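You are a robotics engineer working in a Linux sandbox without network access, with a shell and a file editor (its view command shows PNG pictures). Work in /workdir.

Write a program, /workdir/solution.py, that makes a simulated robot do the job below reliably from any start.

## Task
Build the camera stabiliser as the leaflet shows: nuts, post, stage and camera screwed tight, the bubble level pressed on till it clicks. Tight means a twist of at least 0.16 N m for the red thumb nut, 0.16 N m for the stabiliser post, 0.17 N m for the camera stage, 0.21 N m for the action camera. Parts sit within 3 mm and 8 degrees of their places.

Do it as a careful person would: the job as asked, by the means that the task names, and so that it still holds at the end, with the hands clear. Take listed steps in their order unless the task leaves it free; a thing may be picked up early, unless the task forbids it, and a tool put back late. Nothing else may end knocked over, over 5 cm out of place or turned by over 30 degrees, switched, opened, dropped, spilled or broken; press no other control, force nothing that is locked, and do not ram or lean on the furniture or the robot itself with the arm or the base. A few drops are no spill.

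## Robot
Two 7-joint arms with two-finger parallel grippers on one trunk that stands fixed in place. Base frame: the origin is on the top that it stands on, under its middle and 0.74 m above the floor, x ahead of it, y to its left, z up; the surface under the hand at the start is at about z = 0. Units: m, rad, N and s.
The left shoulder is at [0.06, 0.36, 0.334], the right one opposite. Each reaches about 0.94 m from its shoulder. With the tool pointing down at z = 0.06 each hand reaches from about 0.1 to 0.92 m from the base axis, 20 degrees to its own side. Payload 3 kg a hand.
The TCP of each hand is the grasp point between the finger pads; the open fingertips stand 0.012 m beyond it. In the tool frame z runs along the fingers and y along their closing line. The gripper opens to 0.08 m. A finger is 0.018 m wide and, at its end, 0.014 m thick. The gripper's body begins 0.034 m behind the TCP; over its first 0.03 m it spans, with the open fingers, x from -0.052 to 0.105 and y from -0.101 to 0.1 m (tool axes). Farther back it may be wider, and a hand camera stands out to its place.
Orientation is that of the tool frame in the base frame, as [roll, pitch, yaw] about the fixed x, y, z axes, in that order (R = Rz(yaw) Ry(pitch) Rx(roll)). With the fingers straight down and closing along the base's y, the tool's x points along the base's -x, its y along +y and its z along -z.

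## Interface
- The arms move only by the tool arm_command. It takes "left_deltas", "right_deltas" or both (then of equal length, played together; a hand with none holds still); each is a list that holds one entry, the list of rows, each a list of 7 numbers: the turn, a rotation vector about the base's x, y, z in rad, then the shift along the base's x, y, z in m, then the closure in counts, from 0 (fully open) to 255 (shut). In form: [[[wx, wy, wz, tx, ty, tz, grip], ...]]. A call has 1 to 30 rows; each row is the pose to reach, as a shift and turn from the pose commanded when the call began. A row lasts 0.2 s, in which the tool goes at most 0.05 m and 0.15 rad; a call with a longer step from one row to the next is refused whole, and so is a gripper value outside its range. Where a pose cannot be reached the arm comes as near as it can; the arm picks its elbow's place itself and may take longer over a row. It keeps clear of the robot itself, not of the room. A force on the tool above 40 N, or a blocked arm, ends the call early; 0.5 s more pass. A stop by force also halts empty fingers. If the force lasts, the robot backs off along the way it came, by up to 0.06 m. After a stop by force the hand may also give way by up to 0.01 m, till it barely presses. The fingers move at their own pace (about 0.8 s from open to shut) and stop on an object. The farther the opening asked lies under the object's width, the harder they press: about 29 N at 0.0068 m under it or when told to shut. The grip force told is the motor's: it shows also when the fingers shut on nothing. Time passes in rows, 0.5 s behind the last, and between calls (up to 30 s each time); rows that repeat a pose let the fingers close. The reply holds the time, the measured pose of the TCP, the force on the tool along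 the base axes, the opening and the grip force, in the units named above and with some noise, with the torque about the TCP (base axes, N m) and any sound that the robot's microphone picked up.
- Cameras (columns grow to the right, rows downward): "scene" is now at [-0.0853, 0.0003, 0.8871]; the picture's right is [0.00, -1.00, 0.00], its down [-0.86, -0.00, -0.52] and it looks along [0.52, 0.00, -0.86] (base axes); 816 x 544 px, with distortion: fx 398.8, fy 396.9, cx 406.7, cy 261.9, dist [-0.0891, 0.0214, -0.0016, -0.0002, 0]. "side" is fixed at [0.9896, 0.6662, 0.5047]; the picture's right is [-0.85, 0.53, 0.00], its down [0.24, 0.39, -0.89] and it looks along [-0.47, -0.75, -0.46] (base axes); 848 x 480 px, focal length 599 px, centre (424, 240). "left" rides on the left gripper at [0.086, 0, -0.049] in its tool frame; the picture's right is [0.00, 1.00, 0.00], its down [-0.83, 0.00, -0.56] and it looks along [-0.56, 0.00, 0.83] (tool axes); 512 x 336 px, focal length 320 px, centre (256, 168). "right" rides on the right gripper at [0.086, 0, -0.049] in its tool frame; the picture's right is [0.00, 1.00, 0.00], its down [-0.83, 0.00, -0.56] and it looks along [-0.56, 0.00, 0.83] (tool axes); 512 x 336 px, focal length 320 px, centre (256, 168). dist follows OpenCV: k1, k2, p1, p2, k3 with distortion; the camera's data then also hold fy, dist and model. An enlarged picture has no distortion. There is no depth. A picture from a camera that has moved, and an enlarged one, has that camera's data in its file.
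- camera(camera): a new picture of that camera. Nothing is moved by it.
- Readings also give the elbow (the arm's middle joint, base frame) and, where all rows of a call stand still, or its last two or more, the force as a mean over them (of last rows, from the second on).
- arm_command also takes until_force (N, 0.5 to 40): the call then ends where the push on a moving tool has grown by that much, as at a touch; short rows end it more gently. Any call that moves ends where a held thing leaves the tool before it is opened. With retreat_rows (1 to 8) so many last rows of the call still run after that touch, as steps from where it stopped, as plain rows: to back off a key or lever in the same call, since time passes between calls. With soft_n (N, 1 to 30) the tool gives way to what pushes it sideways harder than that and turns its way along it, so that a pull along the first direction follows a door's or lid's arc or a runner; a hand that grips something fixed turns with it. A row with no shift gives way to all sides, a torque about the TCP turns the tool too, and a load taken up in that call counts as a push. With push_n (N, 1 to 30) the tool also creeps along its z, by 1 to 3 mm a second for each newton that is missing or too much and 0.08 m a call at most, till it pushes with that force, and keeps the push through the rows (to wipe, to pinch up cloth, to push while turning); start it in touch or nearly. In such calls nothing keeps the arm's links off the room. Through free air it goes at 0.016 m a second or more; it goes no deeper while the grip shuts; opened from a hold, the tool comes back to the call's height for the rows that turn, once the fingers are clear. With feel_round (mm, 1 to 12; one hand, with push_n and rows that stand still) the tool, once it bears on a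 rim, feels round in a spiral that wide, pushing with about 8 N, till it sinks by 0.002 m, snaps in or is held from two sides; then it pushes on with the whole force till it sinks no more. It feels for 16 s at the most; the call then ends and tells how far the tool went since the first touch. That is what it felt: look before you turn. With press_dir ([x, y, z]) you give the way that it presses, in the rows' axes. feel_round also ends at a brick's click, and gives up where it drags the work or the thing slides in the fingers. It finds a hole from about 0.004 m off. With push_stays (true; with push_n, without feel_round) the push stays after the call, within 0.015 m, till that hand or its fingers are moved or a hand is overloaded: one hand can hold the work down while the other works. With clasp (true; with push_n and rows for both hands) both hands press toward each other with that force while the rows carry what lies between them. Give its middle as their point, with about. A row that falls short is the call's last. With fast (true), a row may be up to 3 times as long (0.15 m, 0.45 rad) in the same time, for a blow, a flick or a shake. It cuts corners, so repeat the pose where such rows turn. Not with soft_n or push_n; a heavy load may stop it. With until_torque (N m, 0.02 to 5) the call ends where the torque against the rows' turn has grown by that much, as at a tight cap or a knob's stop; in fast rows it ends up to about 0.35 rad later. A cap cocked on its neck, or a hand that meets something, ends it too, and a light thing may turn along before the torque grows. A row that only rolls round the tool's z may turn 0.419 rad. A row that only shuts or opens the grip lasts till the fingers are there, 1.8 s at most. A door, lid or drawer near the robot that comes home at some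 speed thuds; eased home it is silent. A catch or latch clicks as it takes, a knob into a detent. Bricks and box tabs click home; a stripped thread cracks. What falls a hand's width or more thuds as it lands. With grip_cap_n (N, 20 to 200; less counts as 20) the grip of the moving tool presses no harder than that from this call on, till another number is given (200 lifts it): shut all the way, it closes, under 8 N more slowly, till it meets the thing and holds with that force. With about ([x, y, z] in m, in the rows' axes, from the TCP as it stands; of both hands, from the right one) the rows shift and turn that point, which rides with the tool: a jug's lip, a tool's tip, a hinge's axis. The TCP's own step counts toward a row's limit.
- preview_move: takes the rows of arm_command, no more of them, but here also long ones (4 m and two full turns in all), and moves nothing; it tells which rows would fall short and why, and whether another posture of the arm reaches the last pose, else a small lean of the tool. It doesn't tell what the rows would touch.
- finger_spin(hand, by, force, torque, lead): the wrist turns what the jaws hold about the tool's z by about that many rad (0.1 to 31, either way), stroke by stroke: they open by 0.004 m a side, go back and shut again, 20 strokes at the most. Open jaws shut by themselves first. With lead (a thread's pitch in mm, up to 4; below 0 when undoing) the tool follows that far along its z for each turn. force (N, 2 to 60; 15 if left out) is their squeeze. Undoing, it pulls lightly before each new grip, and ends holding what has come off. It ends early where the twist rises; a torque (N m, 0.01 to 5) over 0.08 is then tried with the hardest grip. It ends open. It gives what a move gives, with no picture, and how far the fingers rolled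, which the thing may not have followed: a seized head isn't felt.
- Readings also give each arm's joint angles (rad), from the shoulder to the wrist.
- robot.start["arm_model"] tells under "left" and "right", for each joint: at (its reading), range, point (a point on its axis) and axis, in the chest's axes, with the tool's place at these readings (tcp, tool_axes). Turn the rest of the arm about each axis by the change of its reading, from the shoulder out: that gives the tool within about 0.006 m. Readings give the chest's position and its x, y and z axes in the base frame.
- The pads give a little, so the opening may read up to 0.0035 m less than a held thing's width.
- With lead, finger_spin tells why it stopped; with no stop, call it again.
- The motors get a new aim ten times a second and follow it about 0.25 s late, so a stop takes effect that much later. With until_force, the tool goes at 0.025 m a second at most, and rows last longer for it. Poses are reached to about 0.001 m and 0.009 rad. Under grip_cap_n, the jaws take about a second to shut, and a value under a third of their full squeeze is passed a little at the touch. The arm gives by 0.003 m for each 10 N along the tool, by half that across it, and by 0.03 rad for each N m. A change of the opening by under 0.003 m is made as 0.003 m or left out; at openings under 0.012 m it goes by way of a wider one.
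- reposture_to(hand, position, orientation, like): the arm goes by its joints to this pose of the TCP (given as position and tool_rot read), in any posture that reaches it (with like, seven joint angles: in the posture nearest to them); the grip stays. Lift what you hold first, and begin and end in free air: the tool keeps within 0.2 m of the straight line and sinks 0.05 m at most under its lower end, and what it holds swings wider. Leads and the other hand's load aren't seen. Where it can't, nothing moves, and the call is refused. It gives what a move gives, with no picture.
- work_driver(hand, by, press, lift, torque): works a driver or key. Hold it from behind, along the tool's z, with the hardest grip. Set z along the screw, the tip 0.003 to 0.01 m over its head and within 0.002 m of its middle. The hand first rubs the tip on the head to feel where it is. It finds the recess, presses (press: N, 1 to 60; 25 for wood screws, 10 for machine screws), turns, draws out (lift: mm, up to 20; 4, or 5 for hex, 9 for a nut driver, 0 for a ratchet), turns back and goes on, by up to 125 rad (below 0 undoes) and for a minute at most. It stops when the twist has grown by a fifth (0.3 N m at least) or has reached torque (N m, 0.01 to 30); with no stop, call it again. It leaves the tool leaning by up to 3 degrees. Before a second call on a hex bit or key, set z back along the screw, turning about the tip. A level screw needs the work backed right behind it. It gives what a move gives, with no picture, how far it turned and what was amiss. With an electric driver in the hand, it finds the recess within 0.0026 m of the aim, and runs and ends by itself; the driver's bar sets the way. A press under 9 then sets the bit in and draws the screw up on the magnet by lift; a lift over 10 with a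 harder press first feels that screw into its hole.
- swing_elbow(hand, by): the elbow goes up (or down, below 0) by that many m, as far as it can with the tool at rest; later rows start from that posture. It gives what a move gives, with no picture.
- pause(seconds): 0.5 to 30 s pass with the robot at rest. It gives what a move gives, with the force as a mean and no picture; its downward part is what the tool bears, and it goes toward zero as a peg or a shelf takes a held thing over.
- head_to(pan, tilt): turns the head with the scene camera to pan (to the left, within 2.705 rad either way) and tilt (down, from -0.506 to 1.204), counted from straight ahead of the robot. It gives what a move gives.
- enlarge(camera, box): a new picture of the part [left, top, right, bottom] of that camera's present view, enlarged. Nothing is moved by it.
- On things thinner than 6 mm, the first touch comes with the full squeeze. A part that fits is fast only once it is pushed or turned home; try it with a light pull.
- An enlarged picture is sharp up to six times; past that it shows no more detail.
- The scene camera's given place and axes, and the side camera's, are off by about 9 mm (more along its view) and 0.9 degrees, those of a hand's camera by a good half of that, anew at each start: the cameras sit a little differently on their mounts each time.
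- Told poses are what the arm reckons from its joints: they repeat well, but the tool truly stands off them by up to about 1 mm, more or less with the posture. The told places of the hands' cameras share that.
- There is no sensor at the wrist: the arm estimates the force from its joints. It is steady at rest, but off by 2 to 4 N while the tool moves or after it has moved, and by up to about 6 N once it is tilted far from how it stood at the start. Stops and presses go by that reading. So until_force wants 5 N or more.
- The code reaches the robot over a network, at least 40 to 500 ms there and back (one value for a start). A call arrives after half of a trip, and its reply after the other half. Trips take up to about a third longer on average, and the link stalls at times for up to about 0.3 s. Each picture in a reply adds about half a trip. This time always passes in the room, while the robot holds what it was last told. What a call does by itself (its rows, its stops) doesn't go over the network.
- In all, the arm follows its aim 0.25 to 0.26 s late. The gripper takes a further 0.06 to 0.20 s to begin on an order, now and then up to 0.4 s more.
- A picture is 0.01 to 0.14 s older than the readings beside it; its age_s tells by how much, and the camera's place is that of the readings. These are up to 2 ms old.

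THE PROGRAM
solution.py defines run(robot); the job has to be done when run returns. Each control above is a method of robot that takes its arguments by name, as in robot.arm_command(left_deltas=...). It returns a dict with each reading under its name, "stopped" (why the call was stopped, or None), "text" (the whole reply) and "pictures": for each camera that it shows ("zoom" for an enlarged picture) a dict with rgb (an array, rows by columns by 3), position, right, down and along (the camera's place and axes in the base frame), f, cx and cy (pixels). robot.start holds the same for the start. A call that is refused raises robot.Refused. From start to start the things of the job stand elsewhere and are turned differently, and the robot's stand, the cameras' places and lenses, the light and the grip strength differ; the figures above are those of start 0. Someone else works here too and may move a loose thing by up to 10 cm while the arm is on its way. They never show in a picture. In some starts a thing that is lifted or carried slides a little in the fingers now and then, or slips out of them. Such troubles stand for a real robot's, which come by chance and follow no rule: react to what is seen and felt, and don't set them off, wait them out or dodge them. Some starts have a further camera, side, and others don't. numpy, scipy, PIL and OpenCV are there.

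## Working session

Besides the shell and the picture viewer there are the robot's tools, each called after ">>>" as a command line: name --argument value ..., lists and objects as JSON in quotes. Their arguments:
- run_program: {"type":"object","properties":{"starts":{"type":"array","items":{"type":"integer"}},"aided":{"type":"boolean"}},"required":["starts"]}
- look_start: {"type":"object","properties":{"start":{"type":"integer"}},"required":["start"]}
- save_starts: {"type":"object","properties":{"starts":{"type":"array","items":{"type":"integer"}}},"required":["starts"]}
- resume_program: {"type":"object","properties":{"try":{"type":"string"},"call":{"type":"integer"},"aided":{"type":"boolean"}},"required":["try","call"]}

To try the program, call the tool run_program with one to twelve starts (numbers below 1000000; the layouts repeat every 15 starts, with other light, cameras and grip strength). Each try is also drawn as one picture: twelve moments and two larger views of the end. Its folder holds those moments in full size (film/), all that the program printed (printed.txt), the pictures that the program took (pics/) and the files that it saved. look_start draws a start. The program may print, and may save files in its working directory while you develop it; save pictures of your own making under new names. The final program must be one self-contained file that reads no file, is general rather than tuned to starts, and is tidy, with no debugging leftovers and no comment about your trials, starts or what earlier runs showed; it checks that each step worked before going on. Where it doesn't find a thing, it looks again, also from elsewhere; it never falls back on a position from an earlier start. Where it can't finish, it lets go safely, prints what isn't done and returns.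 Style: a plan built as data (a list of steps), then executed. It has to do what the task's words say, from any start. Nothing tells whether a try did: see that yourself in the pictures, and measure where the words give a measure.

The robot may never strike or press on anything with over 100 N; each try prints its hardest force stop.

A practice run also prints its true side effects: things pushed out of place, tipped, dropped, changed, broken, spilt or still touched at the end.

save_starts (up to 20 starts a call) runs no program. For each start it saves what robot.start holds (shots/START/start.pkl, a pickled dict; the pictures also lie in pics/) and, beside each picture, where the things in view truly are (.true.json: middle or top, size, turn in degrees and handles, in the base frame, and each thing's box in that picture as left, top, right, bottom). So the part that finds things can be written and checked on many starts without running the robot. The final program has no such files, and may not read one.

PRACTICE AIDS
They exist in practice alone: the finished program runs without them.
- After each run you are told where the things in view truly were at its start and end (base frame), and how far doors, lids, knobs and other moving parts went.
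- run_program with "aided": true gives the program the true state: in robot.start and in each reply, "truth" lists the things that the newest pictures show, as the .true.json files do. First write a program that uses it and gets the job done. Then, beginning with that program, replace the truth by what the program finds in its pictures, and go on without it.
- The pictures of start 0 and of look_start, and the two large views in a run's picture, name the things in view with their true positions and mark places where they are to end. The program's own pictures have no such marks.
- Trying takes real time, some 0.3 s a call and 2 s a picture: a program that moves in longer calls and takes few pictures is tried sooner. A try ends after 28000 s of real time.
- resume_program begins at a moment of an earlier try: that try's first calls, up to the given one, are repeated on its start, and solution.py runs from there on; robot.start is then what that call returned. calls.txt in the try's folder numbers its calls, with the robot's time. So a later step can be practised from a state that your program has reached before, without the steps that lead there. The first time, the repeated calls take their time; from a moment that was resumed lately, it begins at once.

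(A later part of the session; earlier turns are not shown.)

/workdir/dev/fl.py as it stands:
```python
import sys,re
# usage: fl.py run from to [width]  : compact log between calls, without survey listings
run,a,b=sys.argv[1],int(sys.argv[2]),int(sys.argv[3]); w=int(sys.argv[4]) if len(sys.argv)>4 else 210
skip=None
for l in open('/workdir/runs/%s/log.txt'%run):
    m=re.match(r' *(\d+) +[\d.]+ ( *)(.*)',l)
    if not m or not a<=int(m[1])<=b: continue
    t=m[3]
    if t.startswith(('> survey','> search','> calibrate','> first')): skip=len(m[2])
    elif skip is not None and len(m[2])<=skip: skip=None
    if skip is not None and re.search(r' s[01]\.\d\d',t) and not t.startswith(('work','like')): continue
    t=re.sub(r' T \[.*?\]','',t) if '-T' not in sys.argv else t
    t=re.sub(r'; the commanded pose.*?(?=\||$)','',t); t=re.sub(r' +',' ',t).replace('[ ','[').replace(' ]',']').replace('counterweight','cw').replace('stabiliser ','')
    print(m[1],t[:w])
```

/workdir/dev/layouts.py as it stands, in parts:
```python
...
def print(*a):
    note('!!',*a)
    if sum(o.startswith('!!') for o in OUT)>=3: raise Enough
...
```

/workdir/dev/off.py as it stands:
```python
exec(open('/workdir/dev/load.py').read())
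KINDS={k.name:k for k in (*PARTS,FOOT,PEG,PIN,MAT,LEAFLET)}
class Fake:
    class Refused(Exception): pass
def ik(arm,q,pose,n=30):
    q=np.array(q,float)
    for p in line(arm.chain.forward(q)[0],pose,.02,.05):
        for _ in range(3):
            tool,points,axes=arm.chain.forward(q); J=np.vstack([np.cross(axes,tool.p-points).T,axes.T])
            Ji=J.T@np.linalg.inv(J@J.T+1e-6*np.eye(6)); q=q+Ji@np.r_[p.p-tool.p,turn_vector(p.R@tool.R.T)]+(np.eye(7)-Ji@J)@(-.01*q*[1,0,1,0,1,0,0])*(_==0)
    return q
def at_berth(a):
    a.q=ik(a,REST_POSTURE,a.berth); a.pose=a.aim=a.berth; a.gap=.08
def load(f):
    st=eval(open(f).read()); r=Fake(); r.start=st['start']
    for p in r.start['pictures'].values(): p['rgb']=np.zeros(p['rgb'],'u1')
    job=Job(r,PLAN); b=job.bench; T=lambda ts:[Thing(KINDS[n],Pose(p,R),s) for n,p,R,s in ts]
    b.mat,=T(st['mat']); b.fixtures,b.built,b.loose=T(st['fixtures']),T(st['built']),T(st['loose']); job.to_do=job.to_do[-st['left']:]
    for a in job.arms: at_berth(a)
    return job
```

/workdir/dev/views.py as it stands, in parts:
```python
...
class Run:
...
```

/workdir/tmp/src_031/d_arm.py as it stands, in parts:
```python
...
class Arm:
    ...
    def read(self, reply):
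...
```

```bash
cd /workdir; python dev/fl.py 031_start109 118 190 200 | grep -v "^[0-9]* \. " | head -70; sed -n 219,252p runs/031_start109/log.txt | cut -c1-170
```

```text
119 > sight right large cw
121 work 0.47 [494.8 -0.2 12.] yaw 89.8 tilt 0.0
121 height -1.3 True large cw [494.8 71.7 32.7] yaw 89.8 tilt 0.0 s0.66 | err [0.8 -0.3 -1.3] true yaw 97.0 tilt 0 foot foot [494.8 -0.2 12.] yaw 89.8 tilt 0.0 s0.00 | err [-0.2 -0.2 -0.1] true yaw 90.0 t
121 === STEP 5 put on a large cw wall 389
121 > fetch 
121 > examine right large cw
125 large cw [290.7 -277.5 0.] yaw 1.2 tilt 0.0 s0.58 | err [-0.3 -0.5 0.] true yaw -38.0 tilt 0
125 > restage right large cw
125 > grip right large cw 
127 likeness grip 0.00 large cw [290.8 -277.3 0.] yaw 1.2 tilt 0.0 s0.58 | err [95.8 25.7 0.] true yaw -34.0 tilt 0
127 FAILED the large cw has moved
127 FAILED the large cw has moved
127 FAILED the large cw has moved
127 > free_hands
129 > survey
133 work 0.42 [494. -0.6 12.] yaw 90.2 tilt 0.0
133 === STEP 5 put on a large cw wall 433
133 > fetch 
133 > examine right large cw
137 FAILED the two views of the large cw do not agree
137 FAILED the two views of the large cw do not agree
137 > free_hands
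139 > survey
143 work 0.41 [494.1 -0.6 12.] yaw 90.2 tilt 0.0
143 === STEP 5 put on a large cw wall 468
143 > fetch 
143 > examine right large cw
145 FAILED the large cw is not where it was seen
145 FAILED the large cw is not where it was seen
145 > free_hands
147 > survey
151 work 0.41 [494.1 -0.6 12.] yaw 90.2 tilt 0.0
151 === STEP 5 put on a large cw wall 500
151 > fetch 
151 > examine left large cw
153 FAILED the large cw is not where it was seen
153 FAILED the large cw is not where it was seen
153 > free_hands
155 > survey
159 work 0.41 [494.1 -0.6 12.] yaw 90.2 tilt 0.0
159 === STEP 5 put on a large cw wall 532
159 > fetch 
159 > examine right large cw
161 FAILED the large cw is not where it was seen
161 FAILED the large cw is not where it was seen
161 > free_hands
163 > survey
167 work 0.41 [494.1 -0.6 12.] yaw 90.2 tilt 0.0
167 === STEP 5 put on a large cw wall 565
167 > fetch 
167 > examine left large cw
171 FAILED the two views of the large cw do not agree
171 FAILED the two views of the large cw do not agree
171 > free_hands
173 > survey
177 work 0.41 [494.1 -0.6 12.] yaw 90.2 tilt 0.0
177 === STEP 5 put on a large cw wall 605
177 > fetch 
177 > examine left large cw
179 FAILED the large cw is not where it was seen
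179 FAILED the large cw is not where it was seen
179 > free_hands
181 > survey
185 work 0.41 [494. -0.6 12.] yaw 90.2 tilt 0.0
185 === STEP 5 put on a large cw wall 634
185 > fetch 
185 > survey
187 work 0.41 [494.1 -0.6 12.] yaw 90.2 tilt 0.0
187 > search large cw
  127  229.8    FAILED the large counterweight has moved
  127  229.8   FAILED the large counterweight has moved
  127  229.8  > free_hands
  128  230.9   . r  n1 g25 p [ 315.9 -269.6   64.5] yaw 15.9 tilt 30.3 F [0.2, 1.0, 2.3] T [-0.25, -0.29, -0.04] gap 72.0 gf 0 el 0.64 q  
  129  232.1   . r  n3 g25 p [ 342.4 -261.8  112.5] yaw 15.9 tilt 30.2 F [-1.9, -0.2, -0.1] T [0.0, -0.45, -0.15] gap 72.0 gf 0 el 0.65 q  
  129  232.1  > survey
  130  234.1   . r  n7 g25 p [ 342.1 -262.   379.9] yaw 15.9 tilt 30.0 F [-1.3, 0.7, 0.0] T [-0.11, -0.27, -0.14] gap 72.0 gf 0 el 0.65 q  
  131  235.9   . r repo n1 g0 p [ 359.7 -620.1  359.7] yaw -34.4 tilt 0.2 F [-1.2, -0.4, 1.5] T [-0.02, -0.17, -0.05] gap 72.0 gf 0 el 0.65 q  
  133  235.9   work 0.42 [494.   -0.6  12. ] yaw 90.2 tilt 0.0
  133  235.9   mat [504.5  -0.1   0. ] yaw 89.9 tilt 0.0 s0.39
  133  235.9   leaflet [266.1   1.6   0.1] yaw 90.3 tilt 0.0 s0.66
  133  235.9   wooden peg [417.9 275.4  12. ] yaw -0.4 tilt 0.0 s0.56
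  133  235.9   stabiliser foot [494.8  -0.2  12. ] yaw 89.8 tilt 0.0 s0.00
  133  235.9   large counterweight [495.   71.8  24. ] yaw 89.8 tilt 0.0 s0.60 | err [ 1.  -0.2 -0. ] true yaw 167.0 tilt 0
  133  235.9   large counterweight [494.6 -72.2  24. ] yaw 89.8 tilt 0.0 s0.59 | err [-0.4 -0.2 -0. ] true yaw -35.0 tilt 0
  133  235.9   large counterweight [495.   71.8  34. ] yaw 89.8 tilt 0.0 s0.66 | err [ 1.  -0.2 -0. ] true yaw 97.0 tilt 0
  133  235.9   stabiliser post [408.5 200.3  12. ] yaw 0.6 tilt 0.0 s0.59 | err [-1.5  0.3 -0.5] true yaw 90.0 tilt 0
  133  235.9   action camera [516.4 182.2  34.1] yaw 36.5 tilt 87.0 s0.63 | err [-0.2  1.1  0.2] true yaw 36.0 tilt 88
  133  235.9   gimbal handle [307.1 274.5  17.3] yaw 75.0 tilt 87.9 s0.53 | err [-2.4  0.8  0.7] true yaw 24.0 tilt 86
  133  235.9   bearing ring [376.9 325.   12. ] yaw 4.4 tilt 0.0 s0.71 | err [-1.1  1.  -0. ] true yaw -86.0 tilt 0
  133  235.9   red thumb nut [ 645.4 -366.6   -0. ] yaw -0.7 tilt 0.0 s0.66 | err [ 0.4 -2.6 -0. ] true yaw 118.0 tilt 0
  133  235.9   camera stage [408.   98.1  12. ] yaw 1.9 tilt 0.0 s0.52 | err [-1.   0.1 -0. ] true yaw -137.0 tilt 0
  133  235.9   bubble level [636.5  14.5  12. ] yaw 0.7 tilt 0.0 s0.47 | err [ 0.5 -0.5  0.1] true yaw 111.0 tilt 0
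  133  235.9   top collar [333.1  46.1  -0. ] yaw -0.4 tilt 0.0 s0.44 | err [-1.9  0.1 -6.5] true yaw 131.0 tilt 34
  133  235.9   small counterweight [ 574.3 -354.1   10.4] yaw -0.0 tilt 36.9 s0.63 | err [-0.7 -2.8  0. ] true yaw -171.0 tilt 37
  133  235.9   small counterweight [ 468.2 -315.4   12. ] yaw 0.6 tilt 0.0 s0.63 | err [-1.8 -1.4 -0.5] true yaw 48.0 tilt 0
  133  235.9   red thumb nut [ 336.5 -355.9    4. ] yaw -4.8 tilt 28.9 s0.55 | err [-2.4 -1.5  0.1] true yaw -21.0 tilt 26
  133  235.9   large counterweight [475.3 -79.2  46.3] yaw -53.7 tilt 93.4 s0.31 | err [-17.2 -11.5  17. ] true yaw -35.0 tilt 0
  133  235.9  === STEP 5 put on a large counterweight wall 433
  133  235.9  > fetch 
  133  235.9   > examine right large counterweight
  134  247.5    . r  n14 g0 p [448.2 -83.1 166.6] yaw -0.2 tilt 0.5 F [-2.4, -1.5, 0.5] T [-0.03, -0.47, -0.07] gap 80.0 gf 0 el 0.64 q [ 0.2  0.1  0.4  2.5 -0.1  0.6  0.
  136  252.0    . r  n13 g0 p [414.2 -68.  123. ] yaw 89.9 tilt 0.5 F [0.9, -0.6, 1.0] T [0.12, 0.02, 0.04] gap 80.0 gf 0 el 0.63 q [ 0.1  0.2  0.5  2.5 -0.2  0.5 -0.8] 
  137  252.0    FAILED the two views of the large counterweight do not agree
```

```bash
cd /workdir; python dev/fl.py 031_start109 185 240 200 | grep -v "^[0-9]* \. " | head -40; ls runs/031_start109/ runs/031_start109/pics | head -40; ls runs/031_start109/pics | grep -E "^1(3[2-3])"; cat dev/views.py
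```

```text
185 work 0.41 [494. -0.6 12.] yaw 90.2 tilt 0.0
185 mat [504.5 -0.1 0.] yaw 89.9 tilt 0.0 s0.39
185 leaflet [266.1 1.6 0.1] yaw 90.3 tilt 0.0 s0.66
185 wooden peg [417.9 275.4 12.] yaw -0.4 tilt 0.0 s0.56
185 foot [494.8 -0.2 12.] yaw 89.8 tilt 0.0 s0.00
185 large cw [495. 71.8 24.] yaw 89.8 tilt 0.0 s0.60 | err [1. -0.2 -0.] true yaw 167.0 tilt 0
185 large cw [494.6 -72.2 24.] yaw 89.8 tilt 0.0 s0.59 | err [-0.4 -0.2 -0.] true yaw -35.0 tilt 0
185 large cw [495. 71.8 34.] yaw 89.8 tilt 0.0 s0.66 | err [1. -0.2 -0.] true yaw 97.0 tilt 0
185 post [408.5 200.3 12.] yaw 0.6 tilt 0.0 s0.59 | err [-1.5 0.3 -0.5] true yaw 90.0 tilt 0
185 action camera [516.4 182.2 34.1] yaw 36.5 tilt 87.0 s0.63 | err [-0.2 1.1 0.2] true yaw 36.0 tilt 88
185 red thumb nut [645.4 -366.6 -0.] yaw -0.7 tilt 0.0 s0.66 | err [0.4 -2.6 -0.] true yaw 118.0 tilt 0
185 camera stage [408. 98.1 12.] yaw 1.9 tilt 0.0 s0.52 | err [-1. 0.1 -0.] true yaw -137.0 tilt 0
185 bubble level [636.5 14.5 12.] yaw 0.7 tilt 0.0 s0.47 | err [0.5 -0.5 0.1] true yaw 111.0 tilt 0
185 top collar [338. 45.6 7.] yaw 0.7 tilt 35.2 s0.69 | err [-0.1 -0.3 -0.5] true yaw 131.0 tilt 34
185 small cw [574.3 -354.1 10.4] yaw -0.0 tilt 36.9 s0.63 | err [-0.7 -2.8 0.] true yaw -171.0 tilt 37
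185 small cw [468.2 -315.4 12.] yaw 0.6 tilt 0.0 s0.63 | err [-1.8 -1.4 -0.5] true yaw 48.0 tilt 0
185 red thumb nut [336.5 -355.9 4.] yaw -4.8 tilt 28.9 s0.55 | err [-2.4 -1.5 0.1] true yaw -21.0 tilt 26
185 gimbal handle [306.9 274.5 17.2] yaw 74.2 tilt 87.9 s0.52 | err [-2.5 0.8 0.7] true yaw 24.0 tilt 86
185 bearing ring [376.7 325.1 12.] yaw 3.6 tilt 0.0 s0.69 | err [-1.3 1.1 0.] true yaw -86.0 tilt 0
185 === STEP 5 put on a large cw wall 634
185 > fetch 
185 > survey
187 work 0.41 [494.1 -0.6 12.] yaw 90.2 tilt 0.0
187 > search large cw
195 > examine right large cw
200 large cw [194.4 -302.4 0.] yaw 0.5 tilt 0.0 s0.54 | err [-0.6 0.6 0.] true yaw -34.0 tilt 0
200 > restage right large cw
200 > grip right large cw 
202 likeness grip 0.70 large cw [194.3 -302.5 -0.] yaw 0.5 tilt 0.0 s0.54 | err [-0.7 0.5 -0.] true yaw -34.0 tilt 0
205 grasp [197.4 -303.2 16.1] yaw 165.5 tilt 130.0 gap 60 margin 4 cost 2.78 load [-10.4 0. 12.3] yaw 157.3 tilt 130.1
208 likeness measure_load 0.74 large cw [194. -302.4 54.5] yaw 0.4 tilt 0.2 s0.54 | err [-0. 0.6 -0.5] true yaw -34.0 tilt 0
208 likeness measure_load 0.71 large cw [194. -302.5 53.9] yaw 0.4 tilt 0.2 s0.54 | err [-0. 0.5 -1.1] true yaw -34.0 tilt 0
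208 likeness measure_load 0.46 large cw [193.9 -302.8 51.8] yaw 0.4 tilt 1.0 s0.54 | err [-0.1 0.3 -3.2] true yaw -34.0 tilt 0
208 > lay_down right
212 > examine right large cw
216 large cw [535.7 -207. 12.] yaw -0.2 tilt 0.0 s0.60 | err [-0.3 0. 0.] true yaw -123.0 tilt 0
216 > grip right large cw 
218 likeness grip 0.72 large cw [535.8 -206.6 11.9] yaw -0.2 tilt 0.0 s0.60 | err [-0.2 0.4 -0.1] true yaw -123.0 tilt 0
221 grasp [535.7 -207. 25.5] yaw 89.8 tilt 180.0 gap 60 margin 18 cost 0.26 load [-0.1 0. 13.3] yaw 89.9 tilt 179.9
223 cpu fetch 16
runs/031_start109/:
calls.txt
film
film.png
log.txt
pics
printed.txt
solution.py

runs/031_start109/pics:
000_left.json
000_left.png
000_right.json
000_right.png
000_scene.json
000_scene.png
000_side.json
000_side.png
007_scene.json
007_scene.png
008_zoom.json
008_zoom.png
009_zoom.json
009_zoom.png
010_zoom.json
010_zoom.png
013_zoom.json
013_zoom.png
015_zoom.json
015_zoom.png
018_zoom.json
018_zoom.png
020_zoom.json
020_zoom.png
023_zoom.json
023_zoom.png
025_zoom.json
025_zoom.png
028_zoom.json
028_zoom.png
exec(open('/workdir/dev/off.py').read())
import re
LENS=np.array([.086,0,-.049])
class Run:
    def __init__(s,run):
        s.run=run='/workdir/runs/'+run; s.st=eval(open(run+'/state02.txt').read()); st=s.st['start']; s.b={}; s.lens={}
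        for k in ('left','right'):
            P=Pose(st[k+'_position'],Rotation.from_euler('xyz',st[k+'_tool_rot']).as_matrix()); c=camera_pose(st['pictures'][k])
            s.b[k[0]]=c.p-P(LENS); s.lens[k[0]]=Pose(LENS,P.R.T@c.R)
        enl=[int(l.split()[0]) for l in open(run+'/calls.txt') if 'enlarge' in l]
        s.pic=dict(zip(enl,[d for d in pics(run) if 'zoom' in d['file']])); s.log=open(run+'/log.txt').read().split('\n')
        s.side={}; s.gap={}
        for l in s.log:
            m=re.match(r' *(\d+) +[\d.]+ +\. (\w) .* gap (\S+)',l)
            if m: s.side[int(m[1])+1]=m[2]; s.gap[int(m[1])+1]=float(m[3])*MM
        s.mount={k:Pose(*c[0]) for k,c in zip('rl',s.st['cams'])}; s.col={k:c[1] for k,c in zip('rl',s.st['cams'])}
    def view(s,n,fix=True):
        k=s.side[n]; d=dict(s.pic[n]); d['position']=np.array(d['position'])-s.b[k]*fix
        v=view_of(d,s.mount[k],s.col[k]); v.tool=v.told@s.lens[k].inverse()
        v.in_the_way=[Thing(FINGER,v.tool@upright(Y*side*s.gap[n]/2,np.arccos(side))) for side in (1,-1)]
        return v
    def calibration(s,k):
        a=[int(l.split()[0]) for l in s.log if '> calibrate '+k in l][0]; b=[int(l.split()[0]) for l in s.log if ' mount [' in l and int(l.split()[0])>a][0]
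        return [n for n in s.pic if a<n<=b and s.side.get(n)==k]
    def things(s,key): return [Thing(KINDS[n],Pose(p,R),sc) for n,p,R,sc in s.st[key]]
```

```bash
cd /workdir; python - <<'E'
from PIL import Image
a=[Image.open('runs/031_start109/pics/%s_zoom.png'%n) for n in ('132','133')]
w,h=a[0].size; im=Image.new('RGB',(2*w,h)); im.paste(a[1],(0,0)); im.paste(a[0],(w,0)); im.save('tmp/v.png'); print(w,h)
E
```

```text
Traceback (most recent call last):
  File "<stdin>", line 2, in <module>
FileNotFoundError: [Errno 2] No such file or directory: 'runs/031_start109/pics/132_zoom.png'
```

View /workdir/tmp/v.png

```text
The path /workdir/tmp/v.png does not exist. Please provide a valid path.
```

```bash
cd /workdir; cat > dev/show.py <<'E'
import sys
exec(open('/workdir/dev/views.py').read())
from PIL import Image
r=Run(sys.argv[1]); ns=[int(a) for a in sys.argv[2:]]
a=[Image.fromarray(r.pic[min(k for k in r.pic if k>=n)]['rgb']) for n in ns]
im=Image.new('RGB',(sum(i.size[0] for i in a),max(i.size[1] for i in a))); x=0
for i in a: im.paste(i,(x,0)); x+=i.size[0]
im.save('/workdir/tmp/v.png'); print(im.size)
E
ls runs/031_start109/*.txt; sed -n 128,136p runs/031_start109/calls.txt | cut -c1-150; ls runs/031_start109/pics | sed -n 60,110p | grep png | tr '\n' ' '; cat dev/off.py | head -50
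```

```text
runs/031_start109/calls.txt
runs/031_start109/log.txt
runs/031_start109/printed.txt
128 230.9 s arm_command
129 232.1 s arm_command
130 234.1 s arm_command
131 235.9 s reposture_to
132 236.0 s enlarge
133 236.2 s enlarge
134 247.5 s arm_command
135 247.5 s enlarge
136 252.0 s arm_command
077_zoom.png 082_zoom.png 090_zoom.png 097_zoom.png 099_zoom.png 102_zoom.png 104_zoom.png 112_zoom.png 121_zoom.png 123_zoom.png 125_zoom.png 128_zoom.png 135_zoom.png 143_zoom.png 146_zoom.png 148_zoom.png 151_zoom.png 156_zoom.png 157_zoom.png 160_zoom.png 162_zoom.png 167_zoom.png 168_zoom.png 171_zoom.png 176_zoom.png 177_zoom.png exec(open('/workdir/dev/load.py').read())
KINDS={k.name:k for k in (*PARTS,FOOT,PEG,PIN,MAT,LEAFLET)}
class Fake:
    class Refused(Exception): pass
def ik(arm,q,pose,n=30):
    q=np.array(q,float)
    for p in line(arm.chain.forward(q)[0],pose,.02,.05):
        for _ in range(3):
            tool,points,axes=arm.chain.forward(q); J=np.vstack([np.cross(axes,tool.p-points).T,axes.T])
            Ji=J.T@np.linalg.inv(J@J.T+1e-6*np.eye(6)); q=q+Ji@np.r_[p.p-tool.p,turn_vector(p.R@tool.R.T)]+(np.eye(7)-Ji@J)@(-.01*q*[1,0,1,0,1,0,0])*(_==0)
    return q
def at_berth(a):
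    a.q=ik(a,REST_POSTURE,a.berth); a.pose=a.aim=a.berth; a.gap=.08
def load(f):
    st=eval(open(f).read()); r=Fake(); r.start=st['start']
    for p in r.start['pictures'].values(): p['rgb']=np.zeros(p['rgb'],'u1')
    job=Job(r,PLAN); b=job.bench; T=lambda ts:[Thing(KINDS[n],Pose(p,R),s) for n,p,R,s in ts]
    b.mat,=T(st['mat']); b.fixtures,b.built,b.loose=T(st['fixtures']),T(st['built']),T(st['loose']); job.to_do=job.to_do[-st['left']:]
    for a in job.arms: at_berth(a)
    return job
```

```bash
cd /workdir; cat > dev/show.py <<'E'
import sys,glob
from PIL import Image
run='/workdir/runs/'+sys.argv[1]; ns=[int(a) for a in sys.argv[2:]]
enl=[int(l.split()[0]) for l in open(run+'/calls.txt') if 'enlarge' in l]
pic=dict(zip(enl,sorted(glob.glob(run+'/pics/*_zoom.png'),key=lambda f:int(f.split('/')[-1].split('_')[0]))))
fs=[pic[min(k for k in pic if k>=n)] for n in ns]; print(fs)
a=[Image.open(f) for f in fs]
im=Image.new('RGB',(sum(i.size[0] for i in a),max(i.size[1] for i in a))); x=0
for i in a: im.paste(i,(x,0)); x+=i.size[0]
im.save('/workdir/tmp/v.png'); print(im.size)
E
python dev/show.py 031_start109 133 132; sed -n 90,125p dev/wrap.py | cut -c1-200
```

```text
['/workdir/runs/031_start109/pics/157_zoom.png', '/workdir/runs/031_start109/pics/156_zoom.png']
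(1632, 542)
def _dump(job):
    b=job.bench; T=lambda ts:[(t.kind.name,t.pose.p.tolist(),t.pose.R.tolist(),float(t.score)) for t in ts]; P=lambda p:(p.p.tolist(),p.R.tolist())
    st={k:v for k,v in job.robot.start.items() if k not in('pictures','truth','text')}; st['text']=''
    st['pictures']={c:{k:(v.shape if k=='rgb' else np.array(v).tolist()) for k,v in p.items()} for c,p in job.robot.start['pictures'].items()}
    return dict(start=st,mat=T([b.mat]),fixtures=T(b.fixtures),built=T(b.built),loose=T(b.loose),left=len(job.to_do),n=_S.n,head=P(job.eyes.head_pose),
        cams=[(P(c.mount),c.mat_colour.tolist()) for c in [a.camera for a in job.arms]+[job.eyes.head]],cal=[a.calibrated for a in job.arms],closure=[a.closure for a in job.arms])
def _step(f):
    def g(job,step):
        k=len(PLAN)-len(job.to_do)
        if k>=OPT.get('stop',99): raise Stop
        L('=== STEP',k,step.name,'wall %.0f'%(_time.time()-_S.t0))
        if k and OPT.get('pics',1) and not getattr(step,'dumped',0): open('state%02d.txt'%k,'w').write(repr(_dump(job))); step.dumped=1
        try: return f(job,step)
        except (Failed,job.robot.Refused): raise
        except Exception: L(traceback.format_exc()); print('CRASH',traceback.format_exc()[-400:]); raise
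    return g
_ACT={s:s.action for s in PLAN}
def run(robot):
    st=OPT.get('state')
    if st:
        for p in st['start']['pictures'].values(): p['rgb']=np.zeros(p['rgb'],'u1')
    job=_S.job=Job(Proxy(robot,st['start'] if st else robot.start),PLAN)
    if st:
        b=job.bench; T=lambda ts:[Thing(_KINDS[n],Pose(p,R),s) for n,p,R,s in ts]
        b.mat,=T(st['mat']); b.fixtures,b.built,b.loose=T(st['fixtures']),T(st['built']),T(st['loose']); job.to_do=job.to_do[-st['left']:]; _S.n=st['n']; job.eyes.head_pose=Pose(*st['head'])
        for c,(m,col) in zip([a.camera for a in job.arms]+[job.eyes.head],st['cams']): c.mount,c.mat_colour=Pose(*m),np.array(col)
        for a,c,cl in zip(job.arms,st['cal'],st['closure']): a.calibrated=c; a.closure=cl; a.read(robot.start); a.aim=a.pose
    for s in PLAN: s.action=_step(_ACT[s]); s.dumped=0
    try:
        if 'extra' in globals(): extra(job)
        else: job.carry_out()
    except Stop: pass
    except Exception: L(traceback.format_exc()); print(traceback.format_exc()[-500:])
    L('END left',len(job.to_do)); print('left',len(job.to_do),'t',_S.t,'wall %.0f'%(_time.time()-_S.t0))
```

View /workdir/tmp/v.png

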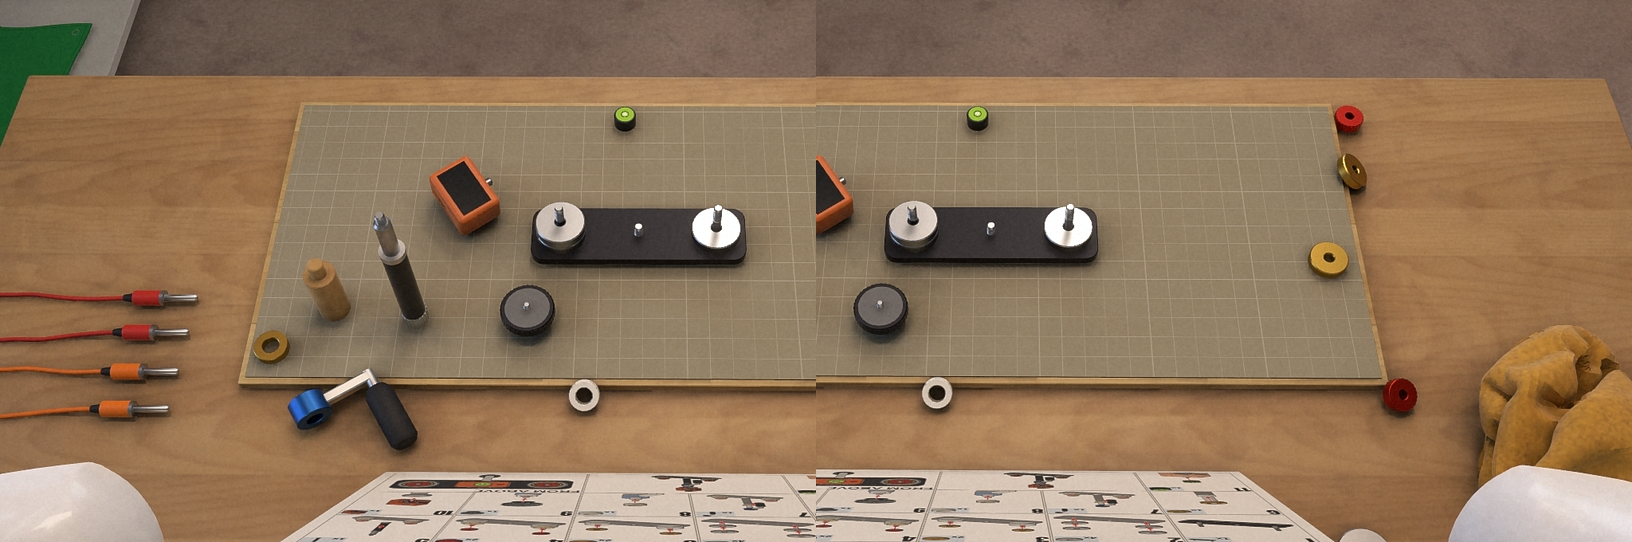

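```bash
cd /workdir; echo 107; python dev/fl.py 031_start107 472 484 260; echo 115; python dev/fl.py 031_start115 432 442 260; echo 115b; python dev/fl.py 031_start115 44 53 220;  echo 110; python dev/fl.py 031_start110 674 690 220
```

```text
107
472 . l n9 g0 p [487.8 -1.7 233.3] yaw 0.0 tilt 0.1 F [1.9, 1.9, 0.4] gap 79.9 gf 0 el 0.63 q [0.1 0.2 0.6 2.1 -0.2 0.9 0.8] 
473 work 0.40 [493.6 -0.3 12.] yaw 88.4 tilt 0.0
473 height -1.0 True bearing ring [493.6 -0.5 139.] yaw 88.4 tilt 0.0 s0.55 | err [-0.4 0.5 0.] true yaw -41.0 tilt 0 foot foot [493.6 -0.3 12.] yaw 88.4 tilt 0.0 s0.00 | err [-0.4 0.7 -0.1] true yaw 88.0 tilt 0
473 === STEP 13 put on the handle wall 1912
473 > fetch 
473 > examine left gimbal handle
474 . l n17 g0 p [343.7 356.6 148.6] yaw -119.9 tilt 19.9 F [1.2, 0.7, 0.1] gap 79.9 gf 0 el 0.66 q [-0.1 -0.3 0. 2.9 0.4 0.8 -2.5] 
476 . l n9 g0 p [369.9 260.7 123.8] yaw -179.7 tilt 20.0 F [0.2, -0.5, -0.4] gap 79.9 gf 0 el 0.65 q [0.1 -0.1 0.2 2.7 0.1 0.8 -3.] 
477 gimbal handle [281.9 291.4 15.9] yaw 137.4 tilt 89.5 s0.56 | err [-1. 0.3 0.3] true yaw 146.0 tilt 90
477 > grip left gimbal handle 
478 . l n8 g151 p [329.4 255.8 73.5] yaw -122.9 tilt 20.1 F [1.3, 0.9, 0.5] gap 32.0 gf 0 el 0.65 q 
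479 likeness grip 0.58 gimbal handle [282.3 291.6 15.9] yaw 137.4 tilt 89.5 s0.56 | err [-0.6 0.5 0.3] true yaw 146.0 tilt 90
480 . l n1 g151 p [327.7 253.1 64.5] yaw -123.1 tilt 20.1 F [1.6, 0.6, 0.5] gap 32.0 gf 0 el 0.65 q 
481 . l n15 g151 _force=8 p [318.4 242.6 28.3] yaw -123.0 tilt 20.1 F [0.8, 0.5, 1.5] gap 32.0 gf 0 el 0.63 q [0.2 0.2 0.3 2.9 1. 0.3 -2.7] stopped in row 15: F was asked
482 . l n3 g151 _force=8 p [318.5 242.6 28.3] yaw -123.0 tilt 20.1 F [1.4, 0.3, 2.5] gap 32.0 gf 0 el 0.63 q stopped in row 3: F was asked
482 FAILED the fingers met something on their way to the gimbal handle
482 FAILED the fingers met something on their way to the gimbal handle
482 > free_hands
483 . l n1 g114 p [318.9 243.6 28.5] yaw -123.0 tilt 20.3 F [-0.5, 0.2, 5.2] gap 43.9 gf 0 el 0.63 q 
484 . l n3 g114 p [330.2 257.9 79.8] yaw -122.9 tilt 20.3 F [0.2, 1.1, -0.7] gap 44.3 gf 0 el 0.65 q 
484 > survey
115
432 work 0.39 [493.7 0.4 12.] yaw 81.3 tilt 0.0
432 height -0.5 True bearing ring [493.7 0.3 139.5] yaw 81.3 tilt 0.0 s0.57 | err [0.7 0.3 0.5] true yaw -25.0 tilt 0 foot foot [493.7 0.4 12.] yaw 81.3 tilt 0.0 s0.00 | err [0.7 0.4 -0.1] true yaw 81.0 tilt 0
432 === STEP 13 put on the handle wall 1698
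432 > fetch 
432 > examine left gimbal handle
433 . l n6 g0 p [445.4 171.8 191.7] yaw 0.1 tilt 0.2 F [-0.3, -0.7, 0.2] gap 79.8 gf 0 el 0.66 q 
435 . l n13 g0 p [566.6 204.9 158.9] yaw -90.1 tilt 0.3 F [-0.3, 0.0, 1.5] gap 79.8 gf 0 el 0.63 q [0.2 0.2 0.1 2.3 -0. 0.6 -1.3] 
436 gimbal handle [545. 142.3 27.9] yaw -107.0 tilt 89.4 s0.49 | err [0. -0.4 0.2] true yaw -97.0 tilt 90
436 > grip left gimbal handle 
437 . l n13 g132 p [545.2 201.5 79.2] yaw -5.1 tilt 30.2 F [-1.4, 0.0, -0.9] gap 38.1 gf 0 el 0.59 q [0.4 0.4 0. 2.6 0.2 -0.4 0.1] 
438 likeness grip 0.42 gimbal handle [544.2 143. 28.] yaw -107.2 tilt 89.4 s0.49 | err [-0.7 0.2 0.3] true yaw -97.0 tilt 90
439 . l n1 g132 p [549.9 200.8 70.3] yaw -5.2 tilt 30.2 F [-0.5, -1.0, 0.2] gap 38.1 gf 0 el 0.58 q 
440 . l n5 g132 _force=8 p [568.9 197.9 37.3] yaw -5.2 tilt 30.2 F [-1.3, 1.0, 0.6] gap 38.1 gf 0 el 0.55 q stopped in row 5: F was asked
441 . l n3 g132 _force=8 p [569.4 196.9 37.8] yaw -5.2 tilt 30.5 F [-2.4, -0.3, 0.7] gap 38.1 gf 0 el 0.55 q stopped in row 3: F was asked
441 FAILED the fingers met something on their way to the gimbal handle
441 FAILED the fingers met something on their way to the gimbal handle
441 > free_hands
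442 . l n1 g95 p [568.7 197. 38.1] yaw -5.7 tilt 30.0 F [-2.1, -0.6, 2.9] gap 49.9 gf 0 el 0.55 q 
115b
44 . r n23 g0 p [361.4 -92.7 137.8] yaw 0.2 tilt 0.2 F [0.3, 0.3, -0.7] gap 80.0 gf 0 el 0.65 q [-0.1 -0.1 0.8 2.7 0.1 0.5 0.7] 
46 . r n13 g0 p [392. -99. 104.4] yaw 90.3 tilt 0.0 F [-1.1, 0.8, -0.4] gap 80.0 gf 0 el 0.64 q [-0.2 0.2 0.8 2.6 -0.3 0.4 -0.7] 
47 large cw [392. -92.8 12.] yaw 179.8 tilt 0.0 s0.56 | err [0. 0.2 0.] true yaw 114.0 tilt 0
47 > restage right large cw
47 > grip right large cw 
48 . r n3 g63 p [392.2 -92.7 80.1] yaw 74.8 tilt 0.1 F [-0.2, -0.3, -0.8] gap 60.0 gf 0 el 0.62 q 
49 likeness grip 0.66 large cw [392.1 -93. 11.9] yaw 179.8 tilt 0.0 s0.56 | err [0.1 -0. -0.1] true yaw 114.0 tilt 0
50 . r n1 g63 p [392.2 -92.6 70.6] yaw 74.9 tilt 0.1 F [-0.6, -0.6, 0.2] gap 60.0 gf 0 el 0.62 q 
51 . r n5 g63 _force=8 p [392.5 -92.7 25.2] yaw 74.8 tilt 0.1 F [-1.9, -0.7, 0.5] gap 60.0 gf 0 el 0.59 q 
52 . r n1 g255 p [392.6 -92.7 25.3] yaw 74.8 tilt 0.1 F [-1.9, -0.8, 0.5] gap 0.0 gf 28 el 0.59 q 
52 FAILED the fingers did not close well on the large cw
52 FAILED the fingers did not close well on the large cw
52 FAILED the fingers did not close well on the large cw
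52 > free_hands
53 . r n1 g216 p [392.6 -92.7 25.2] yaw 74.8 tilt 0.1 F [-1.9, -0.7, 0.5] gap 12.0 gf 0 el 0.59 q 
110
674 . l n1 g66 p [496.8 1.1 196.1] yaw -149.7 tilt 0.1 F [0.8, 0.4, -0.6] gap 58.7 gf 0 el 0.62 q 
674 twist 0.24 turned 1069
674 felt True
675 . l n1 g29 p [496.8 1.1 196.1] yaw -149.7 tilt 0.1 F [0.8, 0.3, -0.6] gap 70.9 gf 0 el 0.62 q 
676 . l n3 g29 p [496.7 1.2 251.2] yaw -149.6 tilt 0.1 F [0.4, 0.1, -0.7] gap 70.9 gf 0 el 0.63 q 
676 > sight left camera stage
677 . l n20 g0 p [482.3 1.2 294.4] yaw 0.1 tilt 0.2 F [0.4, 0.5, -1.0] gap 79.9 gf 0 el 0.64 q [0.3 0.1 0.4 2.1 -0. 1. 0.7] 
678 work 0.38 [496.2 0.8 12.] yaw 87.1 tilt 0.0
678 height 0.2 True camera stage [496.3 0.9 179.7] yaw 87.1 tilt 0.0 s0.73 | err [-0.7 -0.1 0.7] true yaw 128.0 tilt 0 foot foot [496.2 0.8 12.] yaw 87.1 tilt 0.0 s0.00 | err [-0.8 -0.2 -0.1] true yaw 87.0 tilt 0
678 === STEP 17 screw on the camera wall 2534
678 > fetch 
678 > examine left action camera
679 . l n9 g0 p [328.5 289.4 175.1] yaw 0.2 tilt 15.1 F [-0.1, 0.1, -0.1] gap 79.9 gf 0 el 0.66 q [0.1 -0.4 0.1 2.9 0.1 0.9 0.1] 
681 . l n17 g0 p [364.4 338. 122.7] yaw -120.0 tilt 19.9 F [0.4, -0.9, -1.1] gap 79.9 gf 0 el 0.66 q [0.4 -0.2 -0.5 2.9 0.4 0.6 -2.4] 
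682 action camera [331.5 312.9 31.] yaw 6.4 tilt 89.9 s0.71 | err [0.3 0.1 -0.6] true yaw 6.0 tilt 90
682 cpu examine 12
682 > restage left action camera
682 > grip left action camera 
683 . l n8 g70 p [356.7 292.9 97.4] yaw -173.9 tilt 10.0 F [0.3, 1.4, -0.8] gap 57.8 gf 0 el 0.66 q 
684 likeness grip 0.70 action camera [331.4 312.7 31.] yaw 6.5 tilt 89.9 s0.71 | err [0.2 -0.1 -0.7] true yaw 6.0 tilt 90
685 . l n1 g70 p [354.4 293.1 87.7] yaw -173.8 tilt 10.0 F [0.0, 0.8, -1.2] gap 57.8 gf 0 el 0.65 q 
686 . l n16 g70 _force=8 p [347.5 292.1 43.4] yaw -173.4 tilt 10.0 F [0.0, -0.7, -0.3] gap 57.8 gf 0 el 0.64 q [0.6 0.1 -0.3 2.9 0.4 0.3 -3.1] 
687 . l n1 g255 p [346.5 292.4 43.2] yaw -173.4 tilt 9.9 F [0.0, 0.3, -0.6] gap 50.8 gf 23 el 0.64 q 
687 FAILED the fingers did not close well on the action camera
687 FAILED the fingers did not close well on the action camera
687 FAILED the fingers did not close well on the action camera
687 cpu fetch 13
687 > free_hands
688 . l n1 g54 p [346.6 292.4 43.2] yaw -173.4 tilt 9.9 F [0.0, 0.1, -0.7] gap 62.7 gf 0 el 0.64 q 
689 . l n3 g54 p [355.7 294.2 97.6] yaw -173.4 tilt 9.9 F [0.7, 0.3, -1.7] gap 62.7 gf 0 el 0.66 q 
689 > survey
690 . l n8 g54 p [355.4 294.3 380.4] yaw -173.4 tilt 9.8 F [1.4, 1.0, -2.1] gap 62.7 gf 0 el 0.62 q 
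```

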